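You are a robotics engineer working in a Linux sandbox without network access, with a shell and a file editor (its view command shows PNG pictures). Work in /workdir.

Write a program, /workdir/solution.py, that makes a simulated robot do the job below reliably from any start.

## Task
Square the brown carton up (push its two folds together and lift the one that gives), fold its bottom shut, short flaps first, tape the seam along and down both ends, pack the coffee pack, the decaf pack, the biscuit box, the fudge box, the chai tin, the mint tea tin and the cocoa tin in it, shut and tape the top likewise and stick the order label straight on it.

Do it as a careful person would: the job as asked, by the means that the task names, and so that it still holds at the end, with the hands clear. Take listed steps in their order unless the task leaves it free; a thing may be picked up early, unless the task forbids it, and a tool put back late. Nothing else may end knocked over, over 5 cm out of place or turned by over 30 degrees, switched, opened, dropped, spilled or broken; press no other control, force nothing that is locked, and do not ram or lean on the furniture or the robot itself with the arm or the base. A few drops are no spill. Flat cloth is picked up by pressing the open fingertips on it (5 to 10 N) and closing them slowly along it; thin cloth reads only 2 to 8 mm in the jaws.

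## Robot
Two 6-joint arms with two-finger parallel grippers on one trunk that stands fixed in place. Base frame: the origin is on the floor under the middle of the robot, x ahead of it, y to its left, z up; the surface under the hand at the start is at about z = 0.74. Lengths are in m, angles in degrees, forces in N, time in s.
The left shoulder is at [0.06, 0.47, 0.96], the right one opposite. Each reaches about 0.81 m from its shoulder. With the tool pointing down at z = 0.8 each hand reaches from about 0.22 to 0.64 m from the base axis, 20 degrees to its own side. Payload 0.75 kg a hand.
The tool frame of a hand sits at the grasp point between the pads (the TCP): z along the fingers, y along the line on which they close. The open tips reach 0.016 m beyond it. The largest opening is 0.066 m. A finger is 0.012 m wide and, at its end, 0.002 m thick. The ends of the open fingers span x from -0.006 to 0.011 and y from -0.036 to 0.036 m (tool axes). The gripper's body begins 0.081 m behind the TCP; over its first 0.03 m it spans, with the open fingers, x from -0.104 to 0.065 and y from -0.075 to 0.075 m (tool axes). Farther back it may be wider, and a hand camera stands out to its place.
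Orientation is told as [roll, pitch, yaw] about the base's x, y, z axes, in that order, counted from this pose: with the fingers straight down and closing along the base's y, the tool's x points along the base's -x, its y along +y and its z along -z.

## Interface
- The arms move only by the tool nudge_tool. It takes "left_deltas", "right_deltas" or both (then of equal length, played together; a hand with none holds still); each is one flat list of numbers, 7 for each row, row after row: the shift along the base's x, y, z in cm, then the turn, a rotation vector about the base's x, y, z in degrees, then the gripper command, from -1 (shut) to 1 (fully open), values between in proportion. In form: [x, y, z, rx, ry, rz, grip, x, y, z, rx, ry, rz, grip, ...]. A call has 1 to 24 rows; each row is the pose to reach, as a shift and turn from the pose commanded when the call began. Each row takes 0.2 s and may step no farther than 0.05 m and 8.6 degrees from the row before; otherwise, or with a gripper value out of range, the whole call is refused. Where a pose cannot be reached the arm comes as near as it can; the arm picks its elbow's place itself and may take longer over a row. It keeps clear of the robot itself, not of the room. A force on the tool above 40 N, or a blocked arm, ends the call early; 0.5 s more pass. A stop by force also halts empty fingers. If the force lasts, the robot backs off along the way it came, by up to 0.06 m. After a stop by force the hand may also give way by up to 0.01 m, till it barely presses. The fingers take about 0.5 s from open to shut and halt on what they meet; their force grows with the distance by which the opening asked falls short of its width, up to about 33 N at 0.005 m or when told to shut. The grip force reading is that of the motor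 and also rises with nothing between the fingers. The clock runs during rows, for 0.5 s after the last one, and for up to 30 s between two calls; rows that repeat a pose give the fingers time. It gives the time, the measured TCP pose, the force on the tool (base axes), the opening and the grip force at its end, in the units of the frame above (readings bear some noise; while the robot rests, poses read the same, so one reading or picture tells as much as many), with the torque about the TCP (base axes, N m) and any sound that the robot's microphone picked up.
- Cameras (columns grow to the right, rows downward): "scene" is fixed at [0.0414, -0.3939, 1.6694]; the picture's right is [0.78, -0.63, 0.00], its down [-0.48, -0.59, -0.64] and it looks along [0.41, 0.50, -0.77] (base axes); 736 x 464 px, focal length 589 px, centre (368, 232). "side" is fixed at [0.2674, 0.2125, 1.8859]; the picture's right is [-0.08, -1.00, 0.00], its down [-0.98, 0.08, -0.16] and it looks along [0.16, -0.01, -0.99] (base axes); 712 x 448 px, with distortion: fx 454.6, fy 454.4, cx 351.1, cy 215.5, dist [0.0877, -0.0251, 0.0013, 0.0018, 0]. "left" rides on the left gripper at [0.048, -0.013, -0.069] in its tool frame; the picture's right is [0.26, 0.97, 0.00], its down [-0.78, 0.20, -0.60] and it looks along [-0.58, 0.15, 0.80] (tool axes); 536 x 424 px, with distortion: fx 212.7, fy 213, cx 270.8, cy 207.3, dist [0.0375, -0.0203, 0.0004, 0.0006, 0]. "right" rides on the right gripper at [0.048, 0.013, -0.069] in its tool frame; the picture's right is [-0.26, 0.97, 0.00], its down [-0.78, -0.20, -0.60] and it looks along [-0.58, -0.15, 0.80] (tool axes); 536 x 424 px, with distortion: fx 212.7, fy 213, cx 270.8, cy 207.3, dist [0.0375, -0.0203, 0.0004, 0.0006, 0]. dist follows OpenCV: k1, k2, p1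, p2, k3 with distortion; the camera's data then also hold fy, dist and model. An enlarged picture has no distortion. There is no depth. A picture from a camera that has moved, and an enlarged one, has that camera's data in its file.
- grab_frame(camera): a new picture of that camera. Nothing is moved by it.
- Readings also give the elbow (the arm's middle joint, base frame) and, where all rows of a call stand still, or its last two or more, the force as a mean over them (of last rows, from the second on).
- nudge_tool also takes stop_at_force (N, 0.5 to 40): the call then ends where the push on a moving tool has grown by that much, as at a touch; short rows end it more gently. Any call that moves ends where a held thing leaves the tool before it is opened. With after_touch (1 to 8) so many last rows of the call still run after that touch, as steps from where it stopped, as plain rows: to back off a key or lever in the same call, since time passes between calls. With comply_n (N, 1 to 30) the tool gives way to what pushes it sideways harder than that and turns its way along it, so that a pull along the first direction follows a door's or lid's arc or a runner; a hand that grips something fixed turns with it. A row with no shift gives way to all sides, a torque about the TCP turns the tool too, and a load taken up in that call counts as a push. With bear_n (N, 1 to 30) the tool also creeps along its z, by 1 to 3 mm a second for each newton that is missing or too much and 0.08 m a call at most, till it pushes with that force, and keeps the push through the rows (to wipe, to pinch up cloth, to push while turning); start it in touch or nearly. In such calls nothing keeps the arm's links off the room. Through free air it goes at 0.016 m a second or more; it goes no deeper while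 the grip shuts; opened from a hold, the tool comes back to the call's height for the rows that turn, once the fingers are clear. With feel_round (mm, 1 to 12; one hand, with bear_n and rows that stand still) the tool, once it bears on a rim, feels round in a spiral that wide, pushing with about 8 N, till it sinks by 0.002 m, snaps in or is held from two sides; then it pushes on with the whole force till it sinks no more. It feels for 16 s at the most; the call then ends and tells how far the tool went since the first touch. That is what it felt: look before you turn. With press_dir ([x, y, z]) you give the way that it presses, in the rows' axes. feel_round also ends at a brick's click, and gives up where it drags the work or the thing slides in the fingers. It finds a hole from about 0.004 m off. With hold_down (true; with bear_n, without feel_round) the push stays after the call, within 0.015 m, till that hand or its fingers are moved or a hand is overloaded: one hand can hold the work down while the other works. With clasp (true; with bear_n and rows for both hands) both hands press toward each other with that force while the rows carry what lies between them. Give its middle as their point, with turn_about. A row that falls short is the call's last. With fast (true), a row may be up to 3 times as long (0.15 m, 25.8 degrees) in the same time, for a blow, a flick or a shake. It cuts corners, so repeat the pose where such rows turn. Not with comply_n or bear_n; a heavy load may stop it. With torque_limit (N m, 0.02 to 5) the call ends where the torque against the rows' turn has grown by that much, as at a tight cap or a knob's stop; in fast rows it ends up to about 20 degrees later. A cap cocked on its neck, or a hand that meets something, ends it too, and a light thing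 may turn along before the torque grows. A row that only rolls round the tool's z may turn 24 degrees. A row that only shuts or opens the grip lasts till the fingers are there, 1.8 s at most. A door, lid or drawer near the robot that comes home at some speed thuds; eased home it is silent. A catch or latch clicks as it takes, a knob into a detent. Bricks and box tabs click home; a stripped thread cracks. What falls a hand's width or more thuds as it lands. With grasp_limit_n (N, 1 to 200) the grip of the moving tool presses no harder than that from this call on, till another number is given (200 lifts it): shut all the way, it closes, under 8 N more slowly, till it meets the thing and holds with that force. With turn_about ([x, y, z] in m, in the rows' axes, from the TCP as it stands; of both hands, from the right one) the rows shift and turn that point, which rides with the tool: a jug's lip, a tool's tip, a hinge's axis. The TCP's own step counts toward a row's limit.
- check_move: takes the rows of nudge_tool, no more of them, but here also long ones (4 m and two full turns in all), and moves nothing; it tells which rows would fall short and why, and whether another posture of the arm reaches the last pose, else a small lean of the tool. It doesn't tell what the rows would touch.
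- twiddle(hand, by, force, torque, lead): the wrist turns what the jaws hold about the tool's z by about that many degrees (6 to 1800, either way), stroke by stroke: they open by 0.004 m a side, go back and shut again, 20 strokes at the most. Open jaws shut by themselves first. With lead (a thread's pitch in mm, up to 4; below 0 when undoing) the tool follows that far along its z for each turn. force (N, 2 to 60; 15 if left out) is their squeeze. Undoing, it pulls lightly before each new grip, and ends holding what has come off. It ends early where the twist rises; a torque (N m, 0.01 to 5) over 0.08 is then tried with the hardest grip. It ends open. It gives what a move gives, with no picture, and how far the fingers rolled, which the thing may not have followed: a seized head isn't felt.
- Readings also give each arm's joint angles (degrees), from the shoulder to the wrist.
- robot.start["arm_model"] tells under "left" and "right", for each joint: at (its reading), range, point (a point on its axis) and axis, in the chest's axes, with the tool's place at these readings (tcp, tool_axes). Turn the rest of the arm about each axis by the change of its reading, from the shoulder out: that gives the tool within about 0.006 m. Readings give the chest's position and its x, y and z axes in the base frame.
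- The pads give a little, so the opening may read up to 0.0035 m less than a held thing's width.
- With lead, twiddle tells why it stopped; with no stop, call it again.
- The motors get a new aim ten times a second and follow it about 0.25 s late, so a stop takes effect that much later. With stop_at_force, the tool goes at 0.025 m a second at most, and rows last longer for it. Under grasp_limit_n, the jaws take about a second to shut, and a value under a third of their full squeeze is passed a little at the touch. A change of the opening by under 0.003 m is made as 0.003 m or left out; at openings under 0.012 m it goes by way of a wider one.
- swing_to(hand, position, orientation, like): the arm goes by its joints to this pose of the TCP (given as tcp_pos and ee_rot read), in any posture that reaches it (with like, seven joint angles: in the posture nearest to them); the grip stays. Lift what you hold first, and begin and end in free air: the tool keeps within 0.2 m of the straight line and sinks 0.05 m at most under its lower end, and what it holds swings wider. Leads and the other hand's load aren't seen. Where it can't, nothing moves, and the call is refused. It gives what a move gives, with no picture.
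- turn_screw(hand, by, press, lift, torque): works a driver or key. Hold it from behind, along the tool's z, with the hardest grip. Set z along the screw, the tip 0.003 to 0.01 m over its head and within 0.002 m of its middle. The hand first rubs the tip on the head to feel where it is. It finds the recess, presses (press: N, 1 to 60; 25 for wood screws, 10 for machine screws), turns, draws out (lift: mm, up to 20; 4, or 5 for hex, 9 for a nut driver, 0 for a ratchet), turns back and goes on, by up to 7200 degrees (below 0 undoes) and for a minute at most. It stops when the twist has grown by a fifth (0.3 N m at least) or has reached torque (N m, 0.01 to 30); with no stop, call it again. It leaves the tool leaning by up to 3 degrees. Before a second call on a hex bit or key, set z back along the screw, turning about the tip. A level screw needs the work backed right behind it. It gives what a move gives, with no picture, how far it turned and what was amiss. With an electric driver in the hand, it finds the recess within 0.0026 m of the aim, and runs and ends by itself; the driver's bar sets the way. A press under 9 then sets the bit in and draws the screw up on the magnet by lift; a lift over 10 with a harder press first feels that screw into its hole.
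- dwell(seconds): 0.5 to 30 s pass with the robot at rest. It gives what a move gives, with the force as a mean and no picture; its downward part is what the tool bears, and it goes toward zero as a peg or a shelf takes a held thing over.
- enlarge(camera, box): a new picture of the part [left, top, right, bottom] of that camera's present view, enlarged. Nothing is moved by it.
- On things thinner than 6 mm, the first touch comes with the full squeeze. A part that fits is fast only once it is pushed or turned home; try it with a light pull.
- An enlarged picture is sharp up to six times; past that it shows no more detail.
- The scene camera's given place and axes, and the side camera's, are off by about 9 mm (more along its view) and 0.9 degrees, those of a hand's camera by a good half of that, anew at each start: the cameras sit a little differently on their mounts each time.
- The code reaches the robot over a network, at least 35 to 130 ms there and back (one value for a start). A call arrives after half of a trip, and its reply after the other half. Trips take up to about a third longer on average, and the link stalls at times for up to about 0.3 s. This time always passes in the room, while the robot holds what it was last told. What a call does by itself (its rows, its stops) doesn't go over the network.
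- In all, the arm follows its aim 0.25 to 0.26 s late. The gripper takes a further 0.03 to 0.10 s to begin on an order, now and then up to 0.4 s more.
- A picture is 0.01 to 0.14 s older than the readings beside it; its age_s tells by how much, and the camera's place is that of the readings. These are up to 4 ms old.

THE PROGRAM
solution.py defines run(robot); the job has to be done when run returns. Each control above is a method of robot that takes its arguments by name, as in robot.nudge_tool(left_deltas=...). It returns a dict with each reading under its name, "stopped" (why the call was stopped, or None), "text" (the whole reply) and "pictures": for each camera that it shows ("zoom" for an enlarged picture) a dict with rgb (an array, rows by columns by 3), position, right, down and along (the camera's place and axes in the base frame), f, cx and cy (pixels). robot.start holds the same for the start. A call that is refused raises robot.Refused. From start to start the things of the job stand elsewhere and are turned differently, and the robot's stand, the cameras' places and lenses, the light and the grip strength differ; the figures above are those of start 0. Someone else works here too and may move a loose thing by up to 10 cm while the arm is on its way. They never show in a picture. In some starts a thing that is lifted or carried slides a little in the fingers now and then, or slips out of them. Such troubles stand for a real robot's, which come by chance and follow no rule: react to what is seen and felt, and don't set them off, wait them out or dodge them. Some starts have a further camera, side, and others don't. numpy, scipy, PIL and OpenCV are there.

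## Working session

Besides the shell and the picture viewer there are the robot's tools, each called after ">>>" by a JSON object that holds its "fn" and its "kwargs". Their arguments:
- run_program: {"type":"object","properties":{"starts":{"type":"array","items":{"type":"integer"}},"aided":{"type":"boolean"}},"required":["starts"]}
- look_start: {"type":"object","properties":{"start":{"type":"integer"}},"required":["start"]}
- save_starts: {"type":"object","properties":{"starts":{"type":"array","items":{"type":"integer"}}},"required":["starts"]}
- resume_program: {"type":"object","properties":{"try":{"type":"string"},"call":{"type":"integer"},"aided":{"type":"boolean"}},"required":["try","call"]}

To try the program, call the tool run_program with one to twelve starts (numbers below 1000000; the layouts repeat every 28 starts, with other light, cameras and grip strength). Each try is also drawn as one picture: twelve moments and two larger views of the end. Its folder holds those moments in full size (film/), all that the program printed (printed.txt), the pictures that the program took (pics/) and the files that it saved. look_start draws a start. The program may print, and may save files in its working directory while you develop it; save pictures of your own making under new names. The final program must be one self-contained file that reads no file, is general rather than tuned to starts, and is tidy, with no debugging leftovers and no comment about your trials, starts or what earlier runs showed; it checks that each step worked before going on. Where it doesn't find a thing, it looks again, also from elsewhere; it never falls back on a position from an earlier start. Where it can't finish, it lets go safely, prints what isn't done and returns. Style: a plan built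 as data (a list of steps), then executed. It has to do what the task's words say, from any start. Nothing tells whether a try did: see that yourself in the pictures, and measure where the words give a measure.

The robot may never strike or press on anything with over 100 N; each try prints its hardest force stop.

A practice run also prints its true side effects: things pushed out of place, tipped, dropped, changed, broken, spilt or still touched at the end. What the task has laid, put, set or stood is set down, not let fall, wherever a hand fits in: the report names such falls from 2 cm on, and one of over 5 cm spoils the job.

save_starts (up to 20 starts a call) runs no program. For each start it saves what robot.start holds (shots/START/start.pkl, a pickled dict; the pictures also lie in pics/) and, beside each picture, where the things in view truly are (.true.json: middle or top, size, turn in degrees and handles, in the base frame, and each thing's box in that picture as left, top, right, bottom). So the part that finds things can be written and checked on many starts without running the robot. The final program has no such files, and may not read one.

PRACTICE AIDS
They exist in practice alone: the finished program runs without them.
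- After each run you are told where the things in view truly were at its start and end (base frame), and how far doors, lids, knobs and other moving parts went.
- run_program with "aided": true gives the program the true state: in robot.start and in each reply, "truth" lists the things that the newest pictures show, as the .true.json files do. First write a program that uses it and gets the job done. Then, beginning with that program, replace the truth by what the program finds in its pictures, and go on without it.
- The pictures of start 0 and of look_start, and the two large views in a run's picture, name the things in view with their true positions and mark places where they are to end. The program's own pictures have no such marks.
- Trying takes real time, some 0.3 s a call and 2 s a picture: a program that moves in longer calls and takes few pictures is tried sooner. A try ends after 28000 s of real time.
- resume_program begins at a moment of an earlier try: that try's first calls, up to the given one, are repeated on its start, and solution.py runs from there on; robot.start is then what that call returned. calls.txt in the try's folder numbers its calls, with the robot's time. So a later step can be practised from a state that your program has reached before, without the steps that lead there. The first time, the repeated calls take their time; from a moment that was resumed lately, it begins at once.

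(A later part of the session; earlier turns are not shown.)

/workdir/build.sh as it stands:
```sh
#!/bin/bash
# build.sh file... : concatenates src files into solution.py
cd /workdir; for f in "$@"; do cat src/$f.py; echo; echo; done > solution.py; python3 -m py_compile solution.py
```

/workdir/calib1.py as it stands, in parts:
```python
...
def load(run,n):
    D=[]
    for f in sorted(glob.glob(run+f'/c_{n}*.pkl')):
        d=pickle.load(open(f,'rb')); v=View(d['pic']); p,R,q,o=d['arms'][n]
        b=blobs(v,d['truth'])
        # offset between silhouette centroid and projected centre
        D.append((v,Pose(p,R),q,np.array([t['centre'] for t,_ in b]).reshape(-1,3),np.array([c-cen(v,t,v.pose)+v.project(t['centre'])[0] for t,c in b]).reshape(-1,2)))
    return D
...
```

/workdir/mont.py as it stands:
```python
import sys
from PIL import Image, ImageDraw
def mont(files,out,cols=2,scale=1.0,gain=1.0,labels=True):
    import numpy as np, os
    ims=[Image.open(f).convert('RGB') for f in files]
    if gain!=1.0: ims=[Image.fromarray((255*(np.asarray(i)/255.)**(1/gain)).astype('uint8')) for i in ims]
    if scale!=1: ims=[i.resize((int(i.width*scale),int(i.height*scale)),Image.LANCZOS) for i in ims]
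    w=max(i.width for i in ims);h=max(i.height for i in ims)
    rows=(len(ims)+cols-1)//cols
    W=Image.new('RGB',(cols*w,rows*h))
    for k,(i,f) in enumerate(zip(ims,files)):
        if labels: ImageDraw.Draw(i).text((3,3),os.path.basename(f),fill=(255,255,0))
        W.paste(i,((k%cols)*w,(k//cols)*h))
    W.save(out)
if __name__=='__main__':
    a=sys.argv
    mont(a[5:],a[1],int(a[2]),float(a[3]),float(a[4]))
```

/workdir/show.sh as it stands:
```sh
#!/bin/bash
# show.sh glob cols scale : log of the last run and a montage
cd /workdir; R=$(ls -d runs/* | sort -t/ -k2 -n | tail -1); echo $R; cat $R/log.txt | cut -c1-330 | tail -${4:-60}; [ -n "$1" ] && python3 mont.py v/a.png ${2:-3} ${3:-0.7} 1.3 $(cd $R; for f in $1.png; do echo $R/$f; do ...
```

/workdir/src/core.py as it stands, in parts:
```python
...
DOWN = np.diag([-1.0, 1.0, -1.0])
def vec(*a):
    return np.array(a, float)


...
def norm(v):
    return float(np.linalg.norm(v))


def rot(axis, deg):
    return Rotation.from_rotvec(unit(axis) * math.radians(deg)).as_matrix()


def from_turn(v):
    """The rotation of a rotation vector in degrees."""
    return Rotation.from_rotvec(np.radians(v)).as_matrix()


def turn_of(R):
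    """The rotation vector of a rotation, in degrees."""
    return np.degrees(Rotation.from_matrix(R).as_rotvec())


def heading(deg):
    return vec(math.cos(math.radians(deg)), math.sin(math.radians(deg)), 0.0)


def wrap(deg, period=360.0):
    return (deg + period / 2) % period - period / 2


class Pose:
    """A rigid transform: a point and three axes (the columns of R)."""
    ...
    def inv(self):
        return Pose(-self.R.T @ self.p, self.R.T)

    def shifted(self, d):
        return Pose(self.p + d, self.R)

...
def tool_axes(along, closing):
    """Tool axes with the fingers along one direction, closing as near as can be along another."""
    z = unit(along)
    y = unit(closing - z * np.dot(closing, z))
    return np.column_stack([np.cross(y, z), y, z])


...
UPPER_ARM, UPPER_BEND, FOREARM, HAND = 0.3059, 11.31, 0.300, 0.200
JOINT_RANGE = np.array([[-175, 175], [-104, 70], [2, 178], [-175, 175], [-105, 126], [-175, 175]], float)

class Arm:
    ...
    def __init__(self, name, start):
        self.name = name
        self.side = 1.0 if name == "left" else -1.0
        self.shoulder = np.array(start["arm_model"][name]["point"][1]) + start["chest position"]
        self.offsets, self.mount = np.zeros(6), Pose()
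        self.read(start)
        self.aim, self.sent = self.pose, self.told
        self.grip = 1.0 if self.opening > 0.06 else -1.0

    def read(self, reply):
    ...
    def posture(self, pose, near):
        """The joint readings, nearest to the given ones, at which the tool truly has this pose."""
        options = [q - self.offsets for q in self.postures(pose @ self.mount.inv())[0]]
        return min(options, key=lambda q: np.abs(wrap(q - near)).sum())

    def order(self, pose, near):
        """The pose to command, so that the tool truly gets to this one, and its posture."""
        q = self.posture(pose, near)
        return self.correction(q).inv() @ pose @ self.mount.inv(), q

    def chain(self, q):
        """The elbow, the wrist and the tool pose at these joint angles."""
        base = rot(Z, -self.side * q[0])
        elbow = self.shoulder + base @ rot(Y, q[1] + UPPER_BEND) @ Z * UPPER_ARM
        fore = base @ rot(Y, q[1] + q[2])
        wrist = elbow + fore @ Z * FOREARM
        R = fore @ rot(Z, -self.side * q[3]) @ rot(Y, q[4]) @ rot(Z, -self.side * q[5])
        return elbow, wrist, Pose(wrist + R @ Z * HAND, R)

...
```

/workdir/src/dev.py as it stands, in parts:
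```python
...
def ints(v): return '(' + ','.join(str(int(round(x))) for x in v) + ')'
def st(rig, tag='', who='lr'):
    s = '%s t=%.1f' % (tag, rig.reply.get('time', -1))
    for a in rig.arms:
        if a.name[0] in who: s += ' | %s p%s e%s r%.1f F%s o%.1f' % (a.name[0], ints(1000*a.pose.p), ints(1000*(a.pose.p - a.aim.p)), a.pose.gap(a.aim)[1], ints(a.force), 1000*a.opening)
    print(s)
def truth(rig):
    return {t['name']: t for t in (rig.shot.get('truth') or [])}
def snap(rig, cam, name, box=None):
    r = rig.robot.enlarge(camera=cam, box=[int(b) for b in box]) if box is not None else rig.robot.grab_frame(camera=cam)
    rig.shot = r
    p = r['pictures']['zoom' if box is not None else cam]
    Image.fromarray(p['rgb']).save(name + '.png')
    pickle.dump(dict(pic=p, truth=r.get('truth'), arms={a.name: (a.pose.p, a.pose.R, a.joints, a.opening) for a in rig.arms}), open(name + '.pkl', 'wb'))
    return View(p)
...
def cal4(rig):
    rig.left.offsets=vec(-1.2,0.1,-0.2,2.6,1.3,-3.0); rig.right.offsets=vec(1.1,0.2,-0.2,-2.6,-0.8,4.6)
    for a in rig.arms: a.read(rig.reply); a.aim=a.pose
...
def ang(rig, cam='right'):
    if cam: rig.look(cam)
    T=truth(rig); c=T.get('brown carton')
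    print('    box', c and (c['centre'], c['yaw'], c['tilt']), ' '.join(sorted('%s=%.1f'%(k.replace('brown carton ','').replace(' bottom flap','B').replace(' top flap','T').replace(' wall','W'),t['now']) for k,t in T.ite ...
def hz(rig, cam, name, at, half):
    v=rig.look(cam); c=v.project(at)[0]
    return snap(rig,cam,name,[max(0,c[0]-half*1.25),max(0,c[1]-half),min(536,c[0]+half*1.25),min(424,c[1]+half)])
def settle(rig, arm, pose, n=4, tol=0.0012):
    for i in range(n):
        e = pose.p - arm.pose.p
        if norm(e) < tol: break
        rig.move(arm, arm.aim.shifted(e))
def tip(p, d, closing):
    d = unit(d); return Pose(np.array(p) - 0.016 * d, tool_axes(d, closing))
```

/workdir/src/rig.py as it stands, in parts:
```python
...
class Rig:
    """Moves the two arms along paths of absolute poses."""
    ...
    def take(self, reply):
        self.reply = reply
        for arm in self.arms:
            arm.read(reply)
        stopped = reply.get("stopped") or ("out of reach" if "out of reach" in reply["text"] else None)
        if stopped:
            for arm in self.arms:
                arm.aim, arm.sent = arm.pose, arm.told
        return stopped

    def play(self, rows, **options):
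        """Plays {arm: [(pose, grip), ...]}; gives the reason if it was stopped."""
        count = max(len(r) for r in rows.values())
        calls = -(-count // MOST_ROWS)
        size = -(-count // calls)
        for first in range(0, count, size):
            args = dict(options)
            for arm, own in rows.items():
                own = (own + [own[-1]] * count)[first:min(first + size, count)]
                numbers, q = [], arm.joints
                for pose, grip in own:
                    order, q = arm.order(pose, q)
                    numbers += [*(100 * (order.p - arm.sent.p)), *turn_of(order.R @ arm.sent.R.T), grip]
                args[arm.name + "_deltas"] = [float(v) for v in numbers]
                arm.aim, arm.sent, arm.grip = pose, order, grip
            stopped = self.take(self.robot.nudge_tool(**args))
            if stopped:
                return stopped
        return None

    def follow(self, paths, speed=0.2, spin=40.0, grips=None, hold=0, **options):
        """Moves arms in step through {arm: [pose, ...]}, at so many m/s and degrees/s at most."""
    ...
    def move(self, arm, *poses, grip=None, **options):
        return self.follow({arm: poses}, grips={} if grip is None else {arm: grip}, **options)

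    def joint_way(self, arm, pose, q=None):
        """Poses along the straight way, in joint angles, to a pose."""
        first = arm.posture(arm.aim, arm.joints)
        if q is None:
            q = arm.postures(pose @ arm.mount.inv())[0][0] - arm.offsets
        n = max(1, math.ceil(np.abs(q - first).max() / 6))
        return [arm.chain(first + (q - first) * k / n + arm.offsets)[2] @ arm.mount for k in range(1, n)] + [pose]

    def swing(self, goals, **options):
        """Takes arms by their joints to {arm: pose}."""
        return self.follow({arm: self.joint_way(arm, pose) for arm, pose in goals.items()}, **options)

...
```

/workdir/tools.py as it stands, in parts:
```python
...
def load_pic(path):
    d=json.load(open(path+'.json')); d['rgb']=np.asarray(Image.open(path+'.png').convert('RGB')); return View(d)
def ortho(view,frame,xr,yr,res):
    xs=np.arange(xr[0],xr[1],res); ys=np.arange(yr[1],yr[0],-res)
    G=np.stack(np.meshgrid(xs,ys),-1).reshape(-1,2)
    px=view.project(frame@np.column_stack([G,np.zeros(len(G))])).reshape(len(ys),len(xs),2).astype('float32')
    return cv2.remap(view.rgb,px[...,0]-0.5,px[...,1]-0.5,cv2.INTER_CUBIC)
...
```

```bash
cd /workdir; python3 - <<'EOF'
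s=open('src/core.py').read()
s=s.replace('''JOINT_RANGE =''','''JOINT_DRAG = vec(0.13, 0.62, 0.40, 0.28, 0.18, 0.22)  # degrees by which friction holds each joint back
JOINT_RANGE =''')
s=s.replace('''        self.aim, self.sent = self.pose, self.told
        self.grip =''','''        self.aim, self.sent = self.pose, self.told
        self.sag, self.sense = np.zeros(6), np.zeros(6)
        self.grip =''')
a=s.index('    def order(self'); b=s.index('    def chain(self')
s=s[:a]+'''    def order(self, pose, before):
        """The pose to command, so that the tool truly gets to this one from the posture before, and its posture."""
        q = self.posture(pose, before)
        self.sense = np.clip(self.sense + wrap(q - before) / 0.1, -1, 1)
        lead = self.chain(q + JOINT_DRAG * self.sense)[2] @ self.chain(q + self.offsets)[2].inv()
        order = lead @ pose @ self.mount.inv()
        return Pose(order.p + self.sag[:3], from_turn(self.sag[3:]) @ order.R), q

    def learn_sag(self):
        """Takes what a free move fell short by as the arm's sag."""
        miss = np.r_[self.aim.p - self.pose.p, turn_of(self.aim.R @ self.pose.R.T)]
        most = vec(0.012, 0.012, 0.03, 6, 6, 6)
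        self.sag = np.clip(self.sag + 0.8 * miss, -most, most)

'''+s[b:]
open('src/core.py','w').write(s)
s=open('src/rig.py').read()
s=s.replace('''                arm.aim, arm.sent = arm.pose, arm.told
''','''                arm.aim, arm.sent, arm.sense = arm.pose, arm.told, np.zeros(6)
''')
s=s.replace('''def play(self, rows, **options):''','''def play(self, rows, touching=(), **options):''')
s=s.replace('''numbers, q = [], arm.joints''','''numbers, q = [], arm.posture(arm.aim if arm in touching else arm.pose, arm.joints)''')
s=s.replace('''                return stopped
        return None
''','''                return stopped
        for arm in rows:
            if arm not in touching:
                arm.learn_sag()
        return None
''')
s=s.replace('''    def joint_way(''','''    def push(self, arm, *poses, speed=0.05, **options):
        """A move in touch with something."""
        return self.move(arm, *poses, speed=speed, touching=[arm], **options)

    def settle(self, *arms, within=0.0015):
        """Trims free arms onto their aims."""
        for _ in range(3):
            off = [arm for arm in arms if norm(arm.aim.p - arm.pose.p) > within]
            if not off or self.follow({arm: [arm.aim] for arm in off}):
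                break

    def joint_way(''')
open('src/rig.py','w').write(s)
s=open('src/dev.py').read()
a=s.index('def settle'); b=s.index('def tip')
s=s[:a]+s[b:]
s=s.replace("' | %s p%s e%s r%.1f F%s o%.1f' % (a.name[0],","' | %s s%s p%s e%s r%.1f F%s o%.1f' % (a.name[0], ints(1000*a.sag[:3]),")
open('src/dev.py','w').write(s)
EOF
cat > src/exp.py <<'EOF'
def run(robot):
    rig = Rig(robot); L, R = rig.arms; cal4(rig)
    # drag the carton back a little
    P=tip(vec(0.36,-0.17,0.753),vec(0,0.2,-1),Y)
    rig.swing({R:P.shifted(0.03*Z),L:Pose(vec(0.3,0.2,0.9),DOWN)},grips={R:-1,L:-1}); st(rig); rig.settle(R); st(rig)
    rig.push(R,P.shifted(-0.006*Z)); st(rig); rig.push(R,R.aim.shifted(0.025*X)); st(rig); rig.move(R,R.aim.shifted(0.06*Z)); st(rig); ang(rig)
    c=np.array(truth(rig)['brown carton']['centre']); yaw=truth(rig)['brown carton']['yaw']+90; F=Pose(vec(c[0],c[1],0.74),rot(Z,yaw))
    dl=vec(math.tan(math.radians(4)),-math.tan(math.radians(22)),-1)
    PL=F@tip(vec(-0.146,-0.015,0.007),dl,Y)
    dr=vec(0,math.sin(math.radians(18)),-math.cos(math.radians(18)))
    PR=F@tip(vec(0,-0.302,0.003),dr,Y)
    rig.swing({L:PL.shifted(0.06*Z),R:PR.shifted(0.06*Z)}); st(rig)
    rig.follow({L:[PL],R:[PR]},speed=0.1); st(rig); rig.settle(L,R); st(rig); hz(rig,'left','a0',L.pose@vec(0,0,0.016),60)
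    rig.push(L,L.aim.shifted(0.012*F.R[:,0])); st(rig); hz(rig,'left','a1',L.pose@vec(0,0,0.016),60); ang(rig,None)
    rig.push(L,L.aim.shifted(-0.012*Z)); st(rig); hz(rig,'left','a2',L.pose@vec(0,0,0.016),60); ang(rig,None)
    rig.push(R,R.aim.shifted(0.02*F.R[:,1])); st(rig); ang(rig)
    B=[200,130,620,464]
    P0=R.aim
    for i,th in enumerate((10,20,30)):
        rig.push(R,P0.shifted(0.17*F.R@vec(0,1-math.cos(math.radians(th)),math.sin(math.radians(th))))); st(rig); snap(rig,'scene',f'a{i+3}',B); ang(rig)
EOF
./build.sh core rig dev exp
```

```text
(no output)
```

>>> {"fn": "run_program", "kwargs": {"starts": [4], "aided": true}}

```text
start 4: the program ran to its end; ended at 25 s after 31 calls; force stops 0; side effects: tp carton front bottom is still touched; tp carton left bottom is still touched; picture: runs/020_start4/film.png
truly, at the start (base frame, m): brown carton middle [0.4, -0.085, 0.742], turned -90.0 degrees; coffee pack middle [0.304, 0.172, 0.757], turned -114.0 degrees; brown carton inside top [0.355, -0.085, 0.828], turned -90.0 degrees; decaf pack middle [0.42, 0.333, 0.757], turned 74.0 degrees; biscuit box middle [0.461, 0.151, 0.755], turned 24.0 degrees; fudge box middle [0.603, -0.041, 0.754], turned -148.0 degrees; chai tin middle [0.575, 0.096, 0.758], turned 164.0 degrees; mint tea tin middle [0.5, 0.245, 0.758], turned 106.0 degrees; cocoa tin middle [0.618, 0.211, 0.758], turned 14.0 degrees; order label middle [0.645, -0.47, 0.815], turned -90.0 degrees; brown carton left bottom flap middle [0.31, -0.05, 0.749], turned to 0.0 degrees (shut 90.0, open 0.0); brown carton front bottom flap middle [0.306, -0.085, 0.742], turned to 0.0 degrees (shut 90.0, open 0.0); brown carton left wall middle [0.4, -0.05, 0.749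], turned to 2.0 degrees (shut 90.0, open 0.0); brown carton back bottom flap middle [0.306, -0.255, 0.752], turned to 0.0 degrees (shut 90.0, open 0.0); brown carton back wall middle [0.4, -0.255, 0.752], turned to 178.0 degrees (shut 90.0, open 0.0); brown carton left top flap middle [0.49, -0.05, 0.749], turned to 0.0 degrees (shut 90.0, open 0.0)
truly, at the end (base frame, m): coffee pack middle [0.304, 0.172, 0.757], turned -114.0 degrees; brown carton inside top [0.377, -0.073, 0.828], turned -88.0 degrees; decaf pack middle [0.42, 0.333, 0.757], turned 74.0 degrees; biscuit box middle [0.461, 0.151, 0.755], turned 24.0 degrees; fudge box middle [0.603, -0.041, 0.754], turned -148.0 degrees; chai tin middle [0.575, 0.096, 0.758], turned 164.0 degrees; mint tea tin middle [0.5, 0.245, 0.758], turned 106.0 degrees; cocoa tin middle [0.618, 0.211, 0.758], turned 14.0 degrees; order label middle [0.645, -0.47, 0.815], turned -90.0 degrees; brown carton front bottom flap middle [0.328, -0.075, 0.742], turned to -0.0 degrees (shut 90.0, open 0.0); brown carton left bottom flap middle [0.331, -0.039, 0.748], turned to 0.4 degrees (shut 90.0, open 0.0); brown carton right wall middle [0.428, -0.277, 0.745], turned to 2.0 degrees (shut 90.0, open 0.0); brown carton back wall middle [0.427, -0.241, 0.752], turned to 178.0 degrees (shut 90.0, open 0.0); brown carton right bottom flap middle [0.338, -0.279, 0.745], turned to -0.0 degrees (shut 90.0, open 0.0); brown carton left wall middle [0.421, -0.037, 0.749], turned to 2.0 degrees (shut 90.0, open 0.0); brown carton right top flap middle [0.518, -0.274, 0.745], turned to -0.0 degrees (shut 90.0, open 0.0)
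truly, parts that move: brown carton left bottom flap turns from 90 (shut) to 0 (open) degrees: 0 at the start, 0 to 0.4 on the way, 0.4 at the end; brown carton front bottom flap turns from 90 (shut) to 0 (open) degrees: 0 at the start, 0 to 0 on the way, -0 at the end; brown carton left wall turns from 90 (shut) to 0 (open) degrees: 2 at the start, 2 to 2 on the way, 2 at the end; brown carton back bottom flap turns from 90 (shut) to 0 (open) degrees: 0 at the start, 0 to 0 on the way, 0 at the end; brown carton back wall turns from 90 (shut) to 0 (open) degrees: 178 at the start, 178 to 178 on the way, 178 at the end; brown carton left top flap turns from 90 (shut) to 0 (open) degrees: 0 at the start, 0 to 0 on the way, 0 at the end; brown carton right bottom flap turns from 90 (shut) to 0 (open) degrees: -0 at the start, -0 to -0 on the way, -0 at the end; brown carton right wall turns from 90 (shut) to 0 (open) degrees: 2 at the start, 2 to 2 on the way, 2 at the end
```

```bash
cd /workdir; ./show.sh 'a?' 3 0.7
```

```text
runs/020_start4
 t=2.6 | l s(0,-2,1) p(300,203,899) e(0,3,-1) r0.3 F(6,-5,0) o0.0 | r s(5,1,0) p(353,-174,799) e(-7,-1,0) r0.5 F(1,1,3) o0.0
 t=4.3 | l s(0,-2,1) p(300,203,899) e(0,3,-1) r0.3 F(4,-4,-1) o0.0 | r s(6,2,1) p(360,-174,798) e(0,-1,0) r0.3 F(-4,-3,0) o0.0
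 t=5.8 | l s(0,-2,1) p(300,203,899) e(0,3,-1) r0.3 F(4,-4,-1) o0.0 | r s(6,2,1) p(362,-173,770) e(2,0,7) r0.8 F(-3,-4,16) o0.0
 t=7.0 | l s(0,-2,1) p(300,203,899) e(0,3,-1) r0.3 F(5,-4,-2) o0.0 | r s(6,2,1) p(382,-166,769) e(-3,7,7) r0.7 F(-9,-3,12) o0.0
 t=8.0 | l s(0,-2,1) p(300,203,899) e(0,3,-1) r0.3 F(3,-3,-1) o0.0 | r s(5,5,3) p(387,-176,820) e(2,-3,-3) r0.7 F(-1,0,-5) o0.0
    box ([0.419, -0.078, 0.742], -89.0, 0) backB=0.0 backW=178.0 frontB=0.0 leftW=2.0 rightB=-0.0 rightW=2.0
 t=11.8 | l s(2,-3,5) p(270,-89,816) e(-2,1,-6) r0.5 F(-2,7,2) o0.0 | r s(4,1,-1) p(425,-380,824) e(1,5,5) r0.9 F(6,0,-3) o0.0
 t=13.1 | l s(0,-6,7) p(274,-86,760) e(2,4,-2) r0.4 F(0,2,2) o0.0 | r s(6,-1,-4) p(422,-383,762) e(-2,2,4) r0.5 F(2,1,2) o0.0
 t=15.6 | l s(1,-5,6) p(273,-89,761) e(1,1,-1) r0.3 F(1,-1,0) o0.0 | r s(7,0,-4) p(424,-385,758) e(0,0,-1) r0.1 F(-6,-1,3) o0.0
 t=17.0 | l s(1,-5,6) p(285,-89,763) e(1,1,1) r0.2 F(-3,9,2) o0.0 | r s(7,0,-4) p(424,-385,758) e(0,0,-1) r0.1 F(-4,0,2) o0.0
    box ([0.419, -0.078, 0.742], -89.0, 0) backW=178.0 frontB=0.0 leftB=0.0 rightB=-0.0 rightW=2.0
 t=18.7 | l s(1,-5,6) p(287,-95,761) e(3,-5,11) r1.0 F(-2,5,8) o0.0 | r s(7,0,-4) p(424,-385,758) e(0,-1,-1) r0.2 F(-4,-1,2) o0.0
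    box ([0.421, -0.084, 0.742], -88.0, 0) backW=178.0 frontB=-0.0 leftB=0.4 rightB=-0.0 rightW=2.0
 t=20.1 | l s(1,-5,6) p(287,-95,760) e(3,-5,11) r1.2 F(-3,5,10) o0.0 | r s(7,0,-4) p(427,-379,758) e(3,-14,0) r1.6 F(-2,-6,5) o0.0
    box None backW=178.0 frontB=-0.0 leftB=0.4 rightB=-0.0 rightT=-0.0 rightW=2.0
 t=21.5 | l s(1,-5,6) p(286,-94,754) e(2,-4,4) r0.9 F(1,-2,2) o0.0 | r s(7,0,-4) p(425,-365,785) e(1,-3,-3) r0.4 F(0,0,-5) o0.0
    box None backW=178.0 frontB=-0.0 leftB=0.4 leftW=2.0 rightB=-0.0 rightT=-0.0 rightW=2.0
 t=23.2 | l s(1,-5,6) p(286,-94,753) e(2,-4,4) r0.8 F(1,-2,3) o0.0 | r s(7,0,-4) p(424,-357,812) e(1,-2,-4) r0.5 F(-1,0,-5) o0.0
    box None backW=178.0 frontB=-0.0 leftB=0.4 leftW=2.0 rightB=-0.0 rightT=-0.0 rightW=2.0
 t=24.9 | l s(1,-5,6) p(286,-93,753) e(2,-4,3) r0.8 F(0,-1,5) o0.0 | r s(7,0,-4) p(425,-344,840) e(2,-2,-3) r0.7 F(-1,0,-5) o0.0
    box None backW=178.0 frontB=-0.0 leftB=0.4 leftW=2.0 rightB=-0.0 rightT=-0.0 rightW=2.0
```

View /workdir/v/a.png

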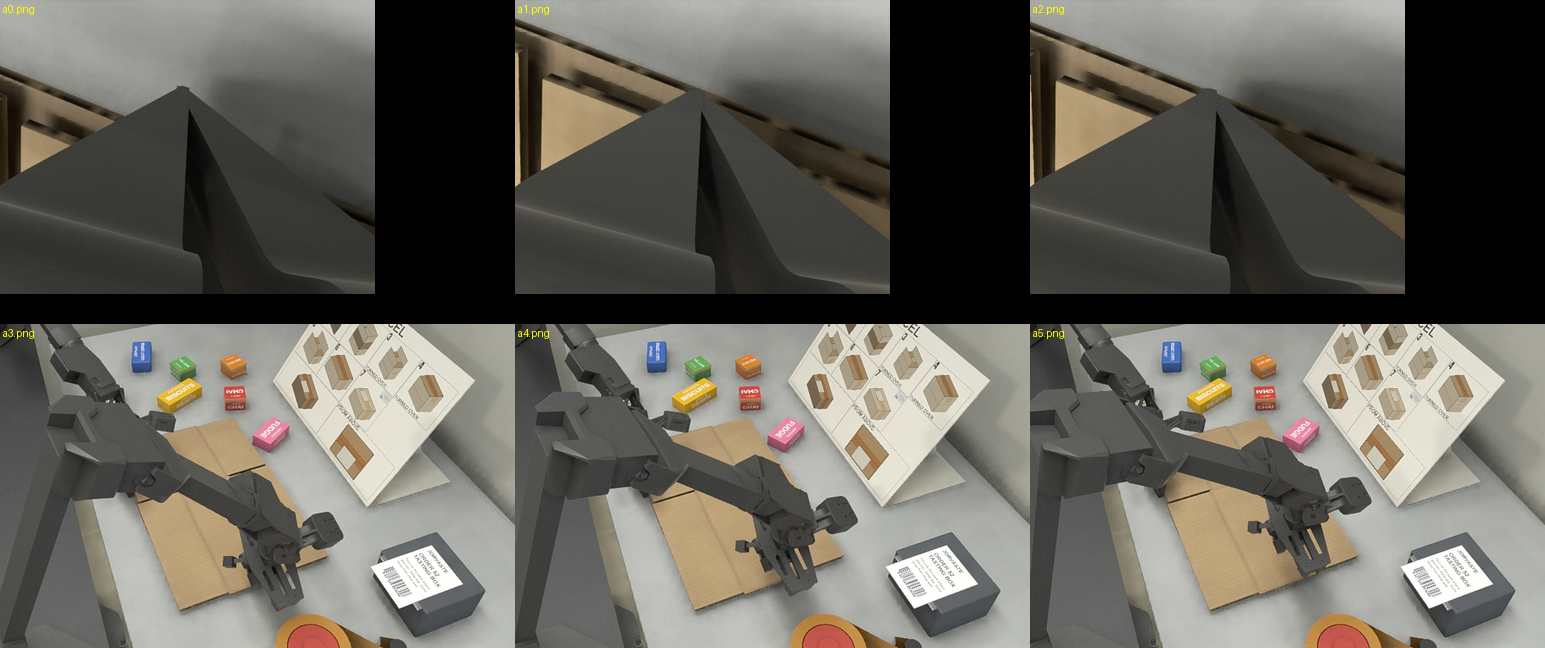

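```bash
cd /workdir; cat >> src/dev.py <<'EOF'
def lean(tilt, toward):
    """finger direction: tilted from straight down toward a heading"""
    return heading(toward)*math.sin(math.radians(tilt))-Z*math.cos(math.radians(tilt))
def finger(p, d, closing, off):
    R=tool_axes(d, closing); return Pose(np.array(p)-R@vec(0,off,0.016),R)
def frame(rig):
    t=truth(rig)['brown carton']; return Pose(vec(t['centre'][0],t['centre'][1],0.74),rot(Z,t['yaw']+90))
EOF
cat > src/exp.py <<'EOF'
def run(robot):
    rig = Rig(robot); L, R = rig.arms; cal4(rig)
    P=tip(vec(0.36,-0.17,0.753),vec(0,0.2,-1),Y)
    rig.swing({R:P.shifted(0.03*Z),L:Pose(vec(0.3,0.2,0.9),DOWN)},grips={R:-1,L:-1}); rig.settle(R)
    rig.push(R,P.shifted(-0.003*Z),P.shifted(vec(0.025,0,-0.003))); rig.move(R,R.aim.shifted(0.06*Z),grip=1); ang(rig); F=frame(rig)
    dl=vec(math.tan(math.radians(6)),-math.tan(math.radians(22)),-1)
    PL=F@tip(vec(-0.146,-0.015,0.002),dl,Y)
    PR=F@finger(vec(-0.035,-0.298,0.001),lean(50,70),heading(70),-0.034)
    rig.swing({L:PL.shifted(0.06*Z),R:PR.shifted(0.06*Z)}); st(rig)
    rig.follow({L:[PL],R:[PR.shifted(0.004*Z)]},speed=0.1); rig.settle(L,R); st(rig); hz(rig,'left','a0',L.pose@vec(0,0,0.016),60)
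    rig.push(L,L.aim.shifted(0.011*F.R[:,0])); st(rig); ang(rig)
    rig.push(L,L.aim.shifted(vec(0,0.002,-0.012))); st(rig); hz(rig,'left','a1',L.pose@vec(0,0,0.016),60); ang(rig,None)
    rig.push(R,PR,PR.shifted(0.016*F.R[:,1])); st(rig); snap(rig,'right','a2'); ang(rig,None)
    B=[200,130,620,464]
    P0=R.aim
    for i,th in enumerate((10,20,30)):
        rig.push(R,P0.shifted(0.17*F.R@vec(0,1-math.cos(math.radians(th)),math.sin(math.radians(th))))); st(rig); snap(rig,'scene',f'a{i+3}',B); ang(rig)
EOF
./build.sh core rig dev exp
```

```text
(no output)
```

>>> {"fn": "run_program", "kwargs": {"starts": [4], "aided": true}}

```text
start 4: the program ran to its end; ended at 27 s after 30 calls; force stops 0; side effects: tp carton right is still touched; tp carton left bottom is still touched; picture: runs/021_start4/film.png
truly, at the start (base frame, m): brown carton middle [0.4, -0.085, 0.742], turned -90.0 degrees; coffee pack middle [0.304, 0.172, 0.757], turned -114.0 degrees; brown carton inside top [0.355, -0.085, 0.828], turned -90.0 degrees; decaf pack middle [0.42, 0.333, 0.757], turned 74.0 degrees; biscuit box middle [0.461, 0.151, 0.755], turned 24.0 degrees; fudge box middle [0.603, -0.041, 0.754], turned -148.0 degrees; chai tin middle [0.575, 0.096, 0.758], turned 164.0 degrees; mint tea tin middle [0.5, 0.245, 0.758], turned 106.0 degrees; cocoa tin middle [0.618, 0.211, 0.758], turned 14.0 degrees; order label middle [0.645, -0.47, 0.815], turned -90.0 degrees; brown carton left bottom flap middle [0.31, -0.05, 0.749], turned to 0.0 degrees (shut 90.0, open 0.0); brown carton front bottom flap middle [0.306, -0.085, 0.742], turned to 0.0 degrees (shut 90.0, open 0.0); brown carton left wall middle [0.4, -0.05, 0.749], turned to 2.0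 degrees (shut 90.0, open 0.0); brown carton back bottom flap middle [0.306, -0.255, 0.752], turned to 0.0 degrees (shut 90.0, open 0.0); brown carton back wall middle [0.4, -0.255, 0.752], turned to 178.0 degrees (shut 90.0, open 0.0); brown carton left top flap middle [0.49, -0.05, 0.749], turned to 0.0 degrees (shut 90.0, open 0.0)
truly, at the end (base frame, m): coffee pack middle [0.304, 0.172, 0.757], turned -114.0 degrees; brown carton inside top [0.383, -0.058, 0.85], turned -89.0 degrees; decaf pack middle [0.42, 0.333, 0.757], turned 74.0 degrees; biscuit box middle [0.461, 0.151, 0.755], turned 24.0 degrees; fudge box middle [0.607, -0.04, 0.754], turned -150.0 degrees; chai tin middle [0.575, 0.096, 0.758], turned 164.0 degrees; mint tea tin middle [0.5, 0.245, 0.758], turned 106.0 degrees; cocoa tin middle [0.618, 0.211, 0.758], turned 14.0 degrees; order label middle [0.645, -0.47, 0.815], turned -90.0 degrees; brown carton front bottom flap middle [0.333, -0.075, 0.764], turned to -1.1 degrees (shut 90.0, open 0.0); brown carton left bottom flap middle [0.337, -0.038, 0.767], turned to 1.5 degrees (shut 90.0, open 0.0); brown carton right wall middle [0.429, -0.274, 0.809], turned to 4.1 degrees (shut 90.0, open 0.0); brown carton right bottom flap middle [0.339, -0.275, 0.809], turned to -0.0 degrees (shut 90.0, open 0.0); brown carton back wall middle [0.429, -0.237, 0.812], turned to 175.9 degrees (shut 90.0, open 0.0); brown carton back bottom flap middle [0.335, -0.238, 0.812], turned to 0.0 degrees (shut 90.0, open 0.0); brown carton right top flap middle [0.519, -0.273, 0.808], turned to -0.1 degrees (shut 90.0, open 0.0)
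truly, parts that move: brown carton left bottom flap turns from 90 (shut) to 0 (open) degrees: 0 at the start, 0 to 1.5 on the way, 1.5 at the end; brown carton front bottom flap turns from 90 (shut) to 0 (open) degrees: 0 at the start, -1.2 to 0 on the way, -1.1 at the end; brown carton left wall turns from 90 (shut) to 0 (open) degrees: 2 at the start, 2 to 2 on the way, 2 at the end; brown carton back bottom flap turns from 90 (shut) to 0 (open) degrees: 0 at the start, 0 to 0 on the way, 0 at the end; brown carton back wall turns from 90 (shut) to 0 (open) degrees: 178 at the start, 175.9 to 178 on the way, 175.9 at the end; brown carton left top flap turns from 90 (shut) to 0 (open) degrees: 0 at the start, 0 to 0 on the way, 0 at the end; brown carton right bottom flap turns from 90 (shut) to 0 (open) degrees: -0 at the start, -0 to -0 on the way, -0 at the end; brown carton right wall turns from 90 (shut) to 0 (open) degrees: 2 at the start, 2 to 4.1 on the way, 4.1 at the end
```

```bash
cd /workdir; ./show.sh 'a?' 3 0.7
```

```text
runs/021_start4
    box ([0.418, -0.094, 0.742], -87.0, 0) backB=0.0 backW=178.0 frontB=0.0 leftB=0.0 leftW=2.0 rightW=2.0
 t=13.4 | l s(0,-2,4) p(271,-111,812) e(0,0,-5) r0.6 F(-2,3,1) o0.0 | r s(3,2,-2) p(403,-379,843) e(1,5,6) r0.7 F(4,-1,-4) o65.7
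 t=17.5 | l s(1,-6,11) p(272,-110,756) e(1,1,-1) r0.3 F(2,-1,-3) o0.0 | r s(4,0,-3) p(401,-385,780) e(0,0,-1) r0.2 F(3,-1,-5) o65.7
 t=18.9 | l s(1,-6,11) p(281,-111,762) e(-1,-1,5) r0.6 F(-4,9,2) o0.0 | r s(4,0,-3) p(401,-385,780) e(0,0,-1) r0.2 F(4,0,-6) o65.7
    box None backB=0.0 backW=178.0 frontB=0.0 leftB=0.0 rightB=-0.0 rightW=2.0
 t=20.1 | l s(1,-6,11) p(281,-111,752) e(-1,-3,8) r0.8 F(-1,0,6) o0.0 | r s(4,0,-3) p(401,-385,780) e(0,0,-1) r0.2 F(3,0,-6) o65.7
    box None backB=0.0 backW=178.0 frontB=-0.0 leftB=0.0 rightB=-0.0 rightW=2.0
 t=21.7 | l s(1,-6,11) p(282,-111,752) e(-1,-3,7) r1.0 F(0,-3,8) o0.0 | r s(4,0,-3) p(404,-375,779) e(3,-6,2) r1.2 F(3,-4,-3) o66.0
    box None backB=0.0 backW=177.4 frontB=-0.0 leftB=0.0 rightB=-0.0 rightT=-0.0 rightW=2.6
 t=23.4 | l s(1,-6,11) p(280,-111,751) e(-2,-3,6) r0.8 F(-1,0,6) o0.0 | r s(4,0,-3) p(399,-366,807) e(-1,0,0) r0.5 F(4,-1,-6) o65.7
    box None backB=0.0 backW=177.0 frontB=-1.0 leftB=1.3 rightB=-0.0 rightT=-0.1 rightW=3.0
 t=25.1 | l s(1,-6,11) p(279,-111,751) e(-3,-3,6) r0.8 F(0,-2,6) o0.0 | r s(4,0,-3) p(400,-360,835) e(0,-2,-1) r0.8 F(4,0,-5) o65.8
    box None backB=0.0 backW=176.2 frontB=-1.2 leftB=1.5 rightB=-0.0 rightT=-0.1 rightW=3.8
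 t=26.8 | l s(1,-6,11) p(279,-111,751) e(-3,-3,6) r0.8 F(0,0,6) o0.0 | r s(4,0,-3) p(398,-347,861) e(-1,-1,-2) r0.8 F(2,-1,-4) o65.8
    box None backB=0.0 backW=175.9 frontB=-1.1 leftB=1.5 rightB=-0.0 rightT=-0.1 rightW=4.1
```

View /workdir/v/a.png

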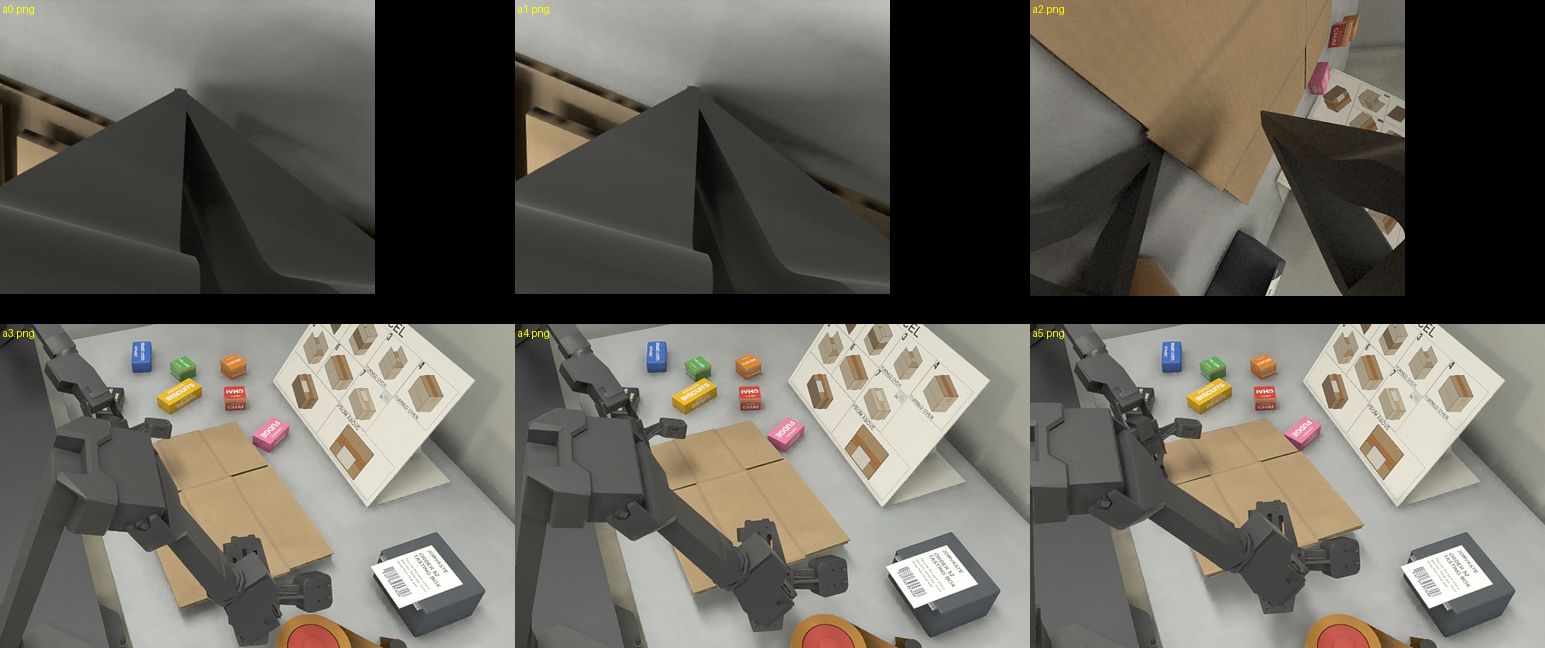

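```bash
cd /workdir; cat > src/exp.py <<'EOF'
def run(robot):
    rig = Rig(robot); L, R = rig.arms; cal4(rig)
    P=tip(vec(0.36,-0.17,0.753),vec(0,0.2,-1),Y)
    rig.swing({R:P.shifted(0.03*Z),L:Pose(vec(0.3,0.2,0.9),DOWN)},grips={R:-1,L:1}); rig.settle(R)
    rig.push(R,P.shifted(-0.003*Z),P.shifted(vec(0.045,0.005,-0.003))); rig.move(R,R.aim.shifted(0.06*Z),grip=1); ang(rig); F=frame(rig)
    PL=F@finger(vec(-0.144,-0.02,0.004),lean(45,0),X,-0.034)
    PR=F@finger(vec(-0.038,-0.298,0.001),lean(50,70),heading(70),-0.034)
    rig.swing({L:PL.shifted(0.06*Z+0.01*X),R:PR.shifted(0.06*Z)}); st(rig)
    rig.follow({L:[PL],R:[PR.shifted(0.004*Z)]},speed=0.1); rig.settle(L,R); st(rig); snap(rig,'left','a0')
    rig.push(L,L.aim.shifted(0.018*F.R[:,0])); st(rig); ang(rig)
    rig.push(L,L.aim.shifted(vec(0.002,0.002,-0.018))); st(rig); snap(rig,'left','a1'); ang(rig,None)
    rig.push(R,PR,PR.shifted(0.016*F.R[:,1]+0.005*F.R[:,0])); st(rig); snap(rig,'right','a2'); ang(rig,None)
    B=[200,130,620,464]
    P0=R.aim
    for i,th in enumerate((5,10,15)):
        rig.push(R,P0.shifted(0.17*F.R@vec(0,1-math.cos(math.radians(th)),math.sin(math.radians(th))))); st(rig); snap(rig,'left',f'a{i+3}'); ang(rig)
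    rig.push(R,P0); st(rig); ang(rig)
EOF
./build.sh core rig dev exp
```

```text
(no output)
```

>>> {"fn": "run_program", "kwargs": {"starts": [4], "aided": true}}

```text
start 4: the program ran to its end; ended at 24 s after 26 calls; force stops 1, the hardest at 44 N; side effects: tp gun is still touched; picture: runs/022_start4/film.png
truly, at the start (base frame, m): brown carton middle [0.4, -0.085, 0.742], turned -90.0 degrees; coffee pack middle [0.304, 0.172, 0.757], turned -114.0 degrees; brown carton inside top [0.355, -0.085, 0.828], turned -90.0 degrees; decaf pack middle [0.42, 0.333, 0.757], turned 74.0 degrees; biscuit box middle [0.461, 0.151, 0.755], turned 24.0 degrees; fudge box middle [0.603, -0.041, 0.754], turned -148.0 degrees; chai tin middle [0.575, 0.096, 0.758], turned 164.0 degrees; mint tea tin middle [0.5, 0.245, 0.758], turned 106.0 degrees; cocoa tin middle [0.618, 0.211, 0.758], turned 14.0 degrees; order label middle [0.645, -0.47, 0.815], turned -90.0 degrees; brown carton left bottom flap middle [0.31, -0.05, 0.749], turned to 0.0 degrees (shut 90.0, open 0.0); brown carton front bottom flap middle [0.306, -0.085, 0.742], turned to 0.0 degrees (shut 90.0, open 0.0); brown carton left wall middle [0.4, -0.05, 0.749], turned to 2.0 degrees (shut 90.0, open 0.0); brown carton back bottom flap middle [0.306, -0.255, 0.752], turned to 0.0 degrees (shut 90.0, open 0.0); brown carton back wall middle [0.4, -0.255, 0.752], turned to 178.0 degrees (shut 90.0, open 0.0); brown carton left top flap middle [0.49, -0.05, 0.749], turned to 0.0 degrees (shut 90.0, open 0.0)
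truly, at the end (base frame, m): coffee pack middle [0.304, 0.172, 0.757], turned -114.0 degrees; brown carton inside top [0.39, -0.095, 0.828], turned -85.0 degrees; decaf pack middle [0.42, 0.333, 0.757], turned 74.0 degrees; biscuit box middle [0.461, 0.151, 0.755], turned 24.0 degrees; fudge box middle [0.612, -0.04, 0.754], turned -152.0 degrees; chai tin middle [0.575, 0.096, 0.758], turned 164.0 degrees; mint tea tin middle [0.5, 0.245, 0.758], turned 106.0 degrees; cocoa tin middle [0.618, 0.211, 0.758], turned 14.0 degrees; order label middle [0.645, -0.47, 0.815], turned -90.0 degrees; brown carton front bottom flap middle [0.341, -0.1, 0.742], turned to 0.0 degrees (shut 90.0, open 0.0); brown carton left bottom flap middle [0.342, -0.064, 0.749], turned to 0.0 degrees (shut 90.0, open 0.0); brown carton right wall middle [0.453, -0.296, 0.745], turned to 2.0 degrees (shut 90.0, open 0.0); brown carton right bottom flap middle [0.364, -0.304, 0.745], turned to -0.0 degrees (shut 90.0, open 0.0); brown carton left wall middle [0.432, -0.056, 0.749], turned to 2.0 degrees (shut 90.0, open 0.0); brown carton back wall middle [0.45, -0.261, 0.752], turned to 178.0 degrees (shut 90.0, open 0.0); brown carton back bottom flap middle [0.357, -0.269, 0.752], turned to 0.0 degrees (shut 90.0, open 0.0)
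truly, parts that move: brown carton left bottom flap turns from 90 (shut) to 0 (open) degrees: 0 at the start, 0 to 0 on the way, 0 at the end; brown carton front bottom flap turns from 90 (shut) to 0 (open) degrees: 0 at the start, 0 to 0 on the way, 0 at the end; brown carton left wall turns from 90 (shut) to 0 (open) degrees: 2 at the start, 2 to 2 on the way, 2 at the end; brown carton back bottom flap turns from 90 (shut) to 0 (open) degrees: 0 at the start, 0 to 0 on the way, 0 at the end; brown carton back wall turns from 90 (shut) to 0 (open) degrees: 178 at the start, 178 to 178 on the way, 178 at the end; brown carton left top flap turns from 90 (shut) to 0 (open) degrees: 0 at the start, 0 to 0 on the way, 0 at the end; brown carton right bottom flap turns from 90 (shut) to 0 (open) degrees: -0 at the start, -0 to -0 on the way, -0 at the end; brown carton right wall turns from 90 (shut) to 0 (open) degrees: 2 at the start, 2 to 2 on the way, 2 at the end
```

```bash
cd /workdir; ./show.sh 'a?' 3 0.7
```

```text
runs/022_start4
    box ([0.435, -0.091, 0.742], -85.0, 0) backB=0.0 backW=178.0 frontB=0.0 leftB=0.0 leftW=2.0 rightW=2.0
  >> t=12.0 left hand out of reach, approached as far as the arm can: row 17 (row 17: joint 2 at its end (1 is at the shoulder); short by 0.022 m and 4.0 degrees)
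 t=12.0 | l s(0,-2,1) p(323,-104,840) e(0,0,0) r0.0 F(-1,5,2) o66.0 | r s(4,3,4) p(426,-379,844) e(0,0,0) r0.0 F(5,-1,-5) o66.0
  >> t=13.0 left hand out of reach, approached as far as the arm can: row 1 (row 1: joint 2 at its end (1 is at the shoulder); short by 0.011 m and 1.0 degrees)
 t=13.0 | l s(0,-2,1) p(322,-104,831) e(0,0,0) r0.0 F(0,-3,1) o66.0 | r s(4,3,4) p(430,-378,834) e(0,0,0) r0.0 F(-6,1,2) o66.0
 t=14.3 | l s(0,-2,1) p(340,-98,826) e(0,5,-6) r0.6 F(-2,9,1) o66.0 | r s(4,3,4) p(430,-378,834) e(0,0,0) r0.0 F(-5,0,3) o66.0
    box None backB=0.0 backW=178.0 frontB=0.0 leftB=0.0 leftW=2.0 rightB=-0.0 rightW=2.0
 t=15.5 | l s(0,-2,1) p(341,-99,814) e(-1,2,1) r0.5 F(1,-7,0) o66.0 | r s(4,3,4) p(430,-378,834) e(0,0,0) r0.1 F(-5,0,2) o66.0
    box None backB=0.0 backW=178.0 frontB=0.0 leftB=0.0 leftW=2.0 rightB=-0.0 rightW=2.0
  >> t=17.9 stopped in row 8 (right hand): the force on the tool passed its limit at 44 N (the readings are from after the stop); the commanded pose is now the measured one
 t=17.9 | l s(0,-2,1) p(342,-99,814) e(0,0,0) r0.0 F(0,-3,0) o66.0 | r s(4,3,4) p(440,-376,802) e(0,0,0) r0.0 F(0,0,4) o66.0
    box None backB=0.0 backW=178.0 frontB=0.0 leftB=0.0 leftW=2.0 rightB=-0.0 rightW=2.0
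 t=19.2 | l s(0,-2,1) p(342,-99,814) e(0,0,0) r0.0 F(0,-3,0) o66.0 | r s(4,3,4) p(440,-372,815) e(0,3,-2) r0.6 F(3,-1,-4) o66.0
    box None backB=0.0 backW=178.0 frontB=0.0 leftB=0.0 leftW=2.0 rightB=-0.0 rightW=2.0
 t=20.6 | l s(0,-2,1) p(342,-99,814) e(0,0,0) r0.0 F(1,-1,0) o66.0 | r s(4,3,4) p(441,-371,831) e(2,3,-1) r0.3 F(3,0,-4) o66.0
    box None backB=0.0 backW=178.0 frontB=0.0 leftB=0.0 leftW=2.0 rightB=-0.0 rightW=2.0
 t=22.1 | l s(0,-2,1) p(342,-99,813) e(0,0,0) r0.1 F(1,-2,0) o66.0 | r s(4,3,4) p(442,-368,847) e(3,2,1) r0.2 F(5,-1,-4) o66.0
    box None backB=0.0 backW=178.0 frontB=0.0 leftB=0.0 leftW=2.0 rightB=-0.0 rightW=2.0
 t=24.1 | l s(0,-2,1) p(342,-98,813) e(0,0,0) r0.1 F(0,-2,0) o66.0 | r s(4,3,4) p(441,-372,805) e(2,3,3) r0.3 F(-5,1,4) o66.0
    box None backB=0.0 backW=178.0 frontB=0.0 leftB=0.0 leftW=2.0 rightB=-0.0 rightW=2.0
```

View /workdir/v/a.png

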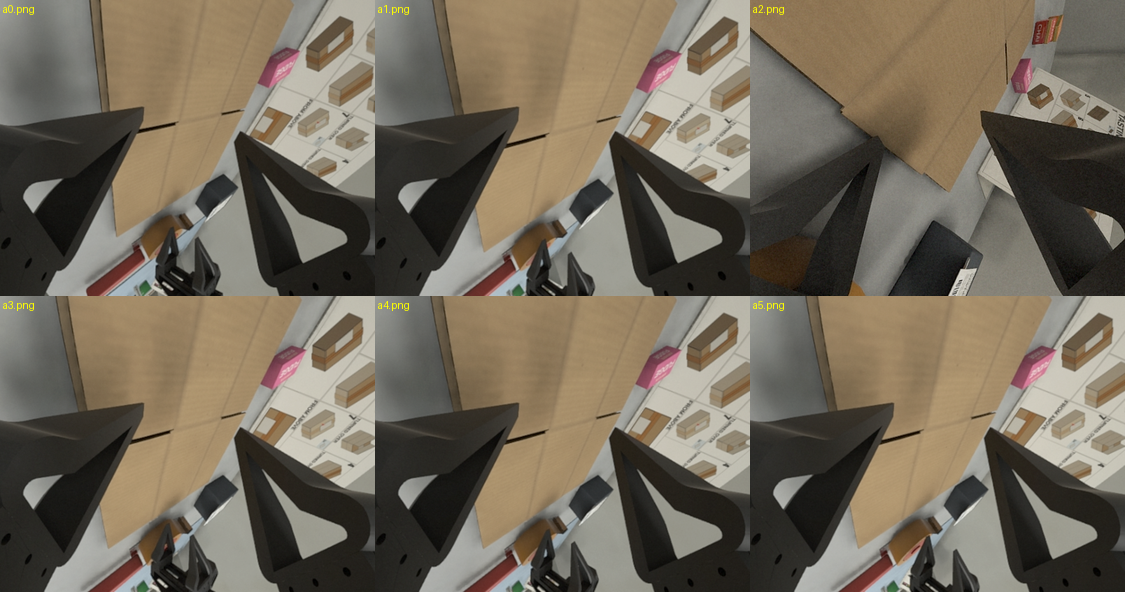

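```bash
cd /workdir; cat > t3.py <<'EOF'
from tools import *
tiles=[]
for s in range(14):
    cam='side' if os.path.exists(f'shots/{s}/pics/000_side.png') else 'scene'
    v=load_pic(f'shots/{s}/pics/000_{cam}'); T=json.load(open(f'shots/{s}/pics/000_{cam}.true.json')); T=T if isinstance(T,list) else T['things']
    F=Pose(vec(0,0,0.75),rot(Z,-90)); res=0.004
    im=ortho(v,F,(-0.8,0.75),(0.1,1.0),res).copy(); im=np.clip(im*(120/np.median(im)),0,255).astype('uint8')
    px=lambda p:(int((-p[1]+0.8)/res),int((1.0-p[0])/res))
    for x in (0.2,0.4,0.6,0.8): cv2.line(im,px((x,0.8)),px((x,0.74)),(255,255,0))
    for y in (-.4,-.2,0,.2,.4,.6): cv2.line(im,px((0.1,y)),px((0.14,y)),(255,255,0) if y else (255,0,0))
    c=[t for t in T if t['name']=='brown carton']
    if c:
        c=c[0]; P=Pose(c['centre'],rot(Z,c['yaw']+90)); cv2.polylines(im,[np.array([px(P@vec(a,b,0)) for a,b in((-.137,.12),(.137,.12),(.137,-.29),(-.137,-.29))])],True,(0,255,0))
        cv2.putText(im,'%d %.2f %.2f %d'%(s,*(P@vec(0,-.085,0))[:2],c['yaw']+90),(3,14),0,0.5,(0,255,255))
    tiles.append(im)
tiles+= [tiles[0]*0]*2
Image.fromarray(np.vstack([np.hstack(tiles[i:i+4]) for i in range(0,16,4)])).save('v/a.png')
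EOF
python3 t3.py
```

```text
(no output)
```

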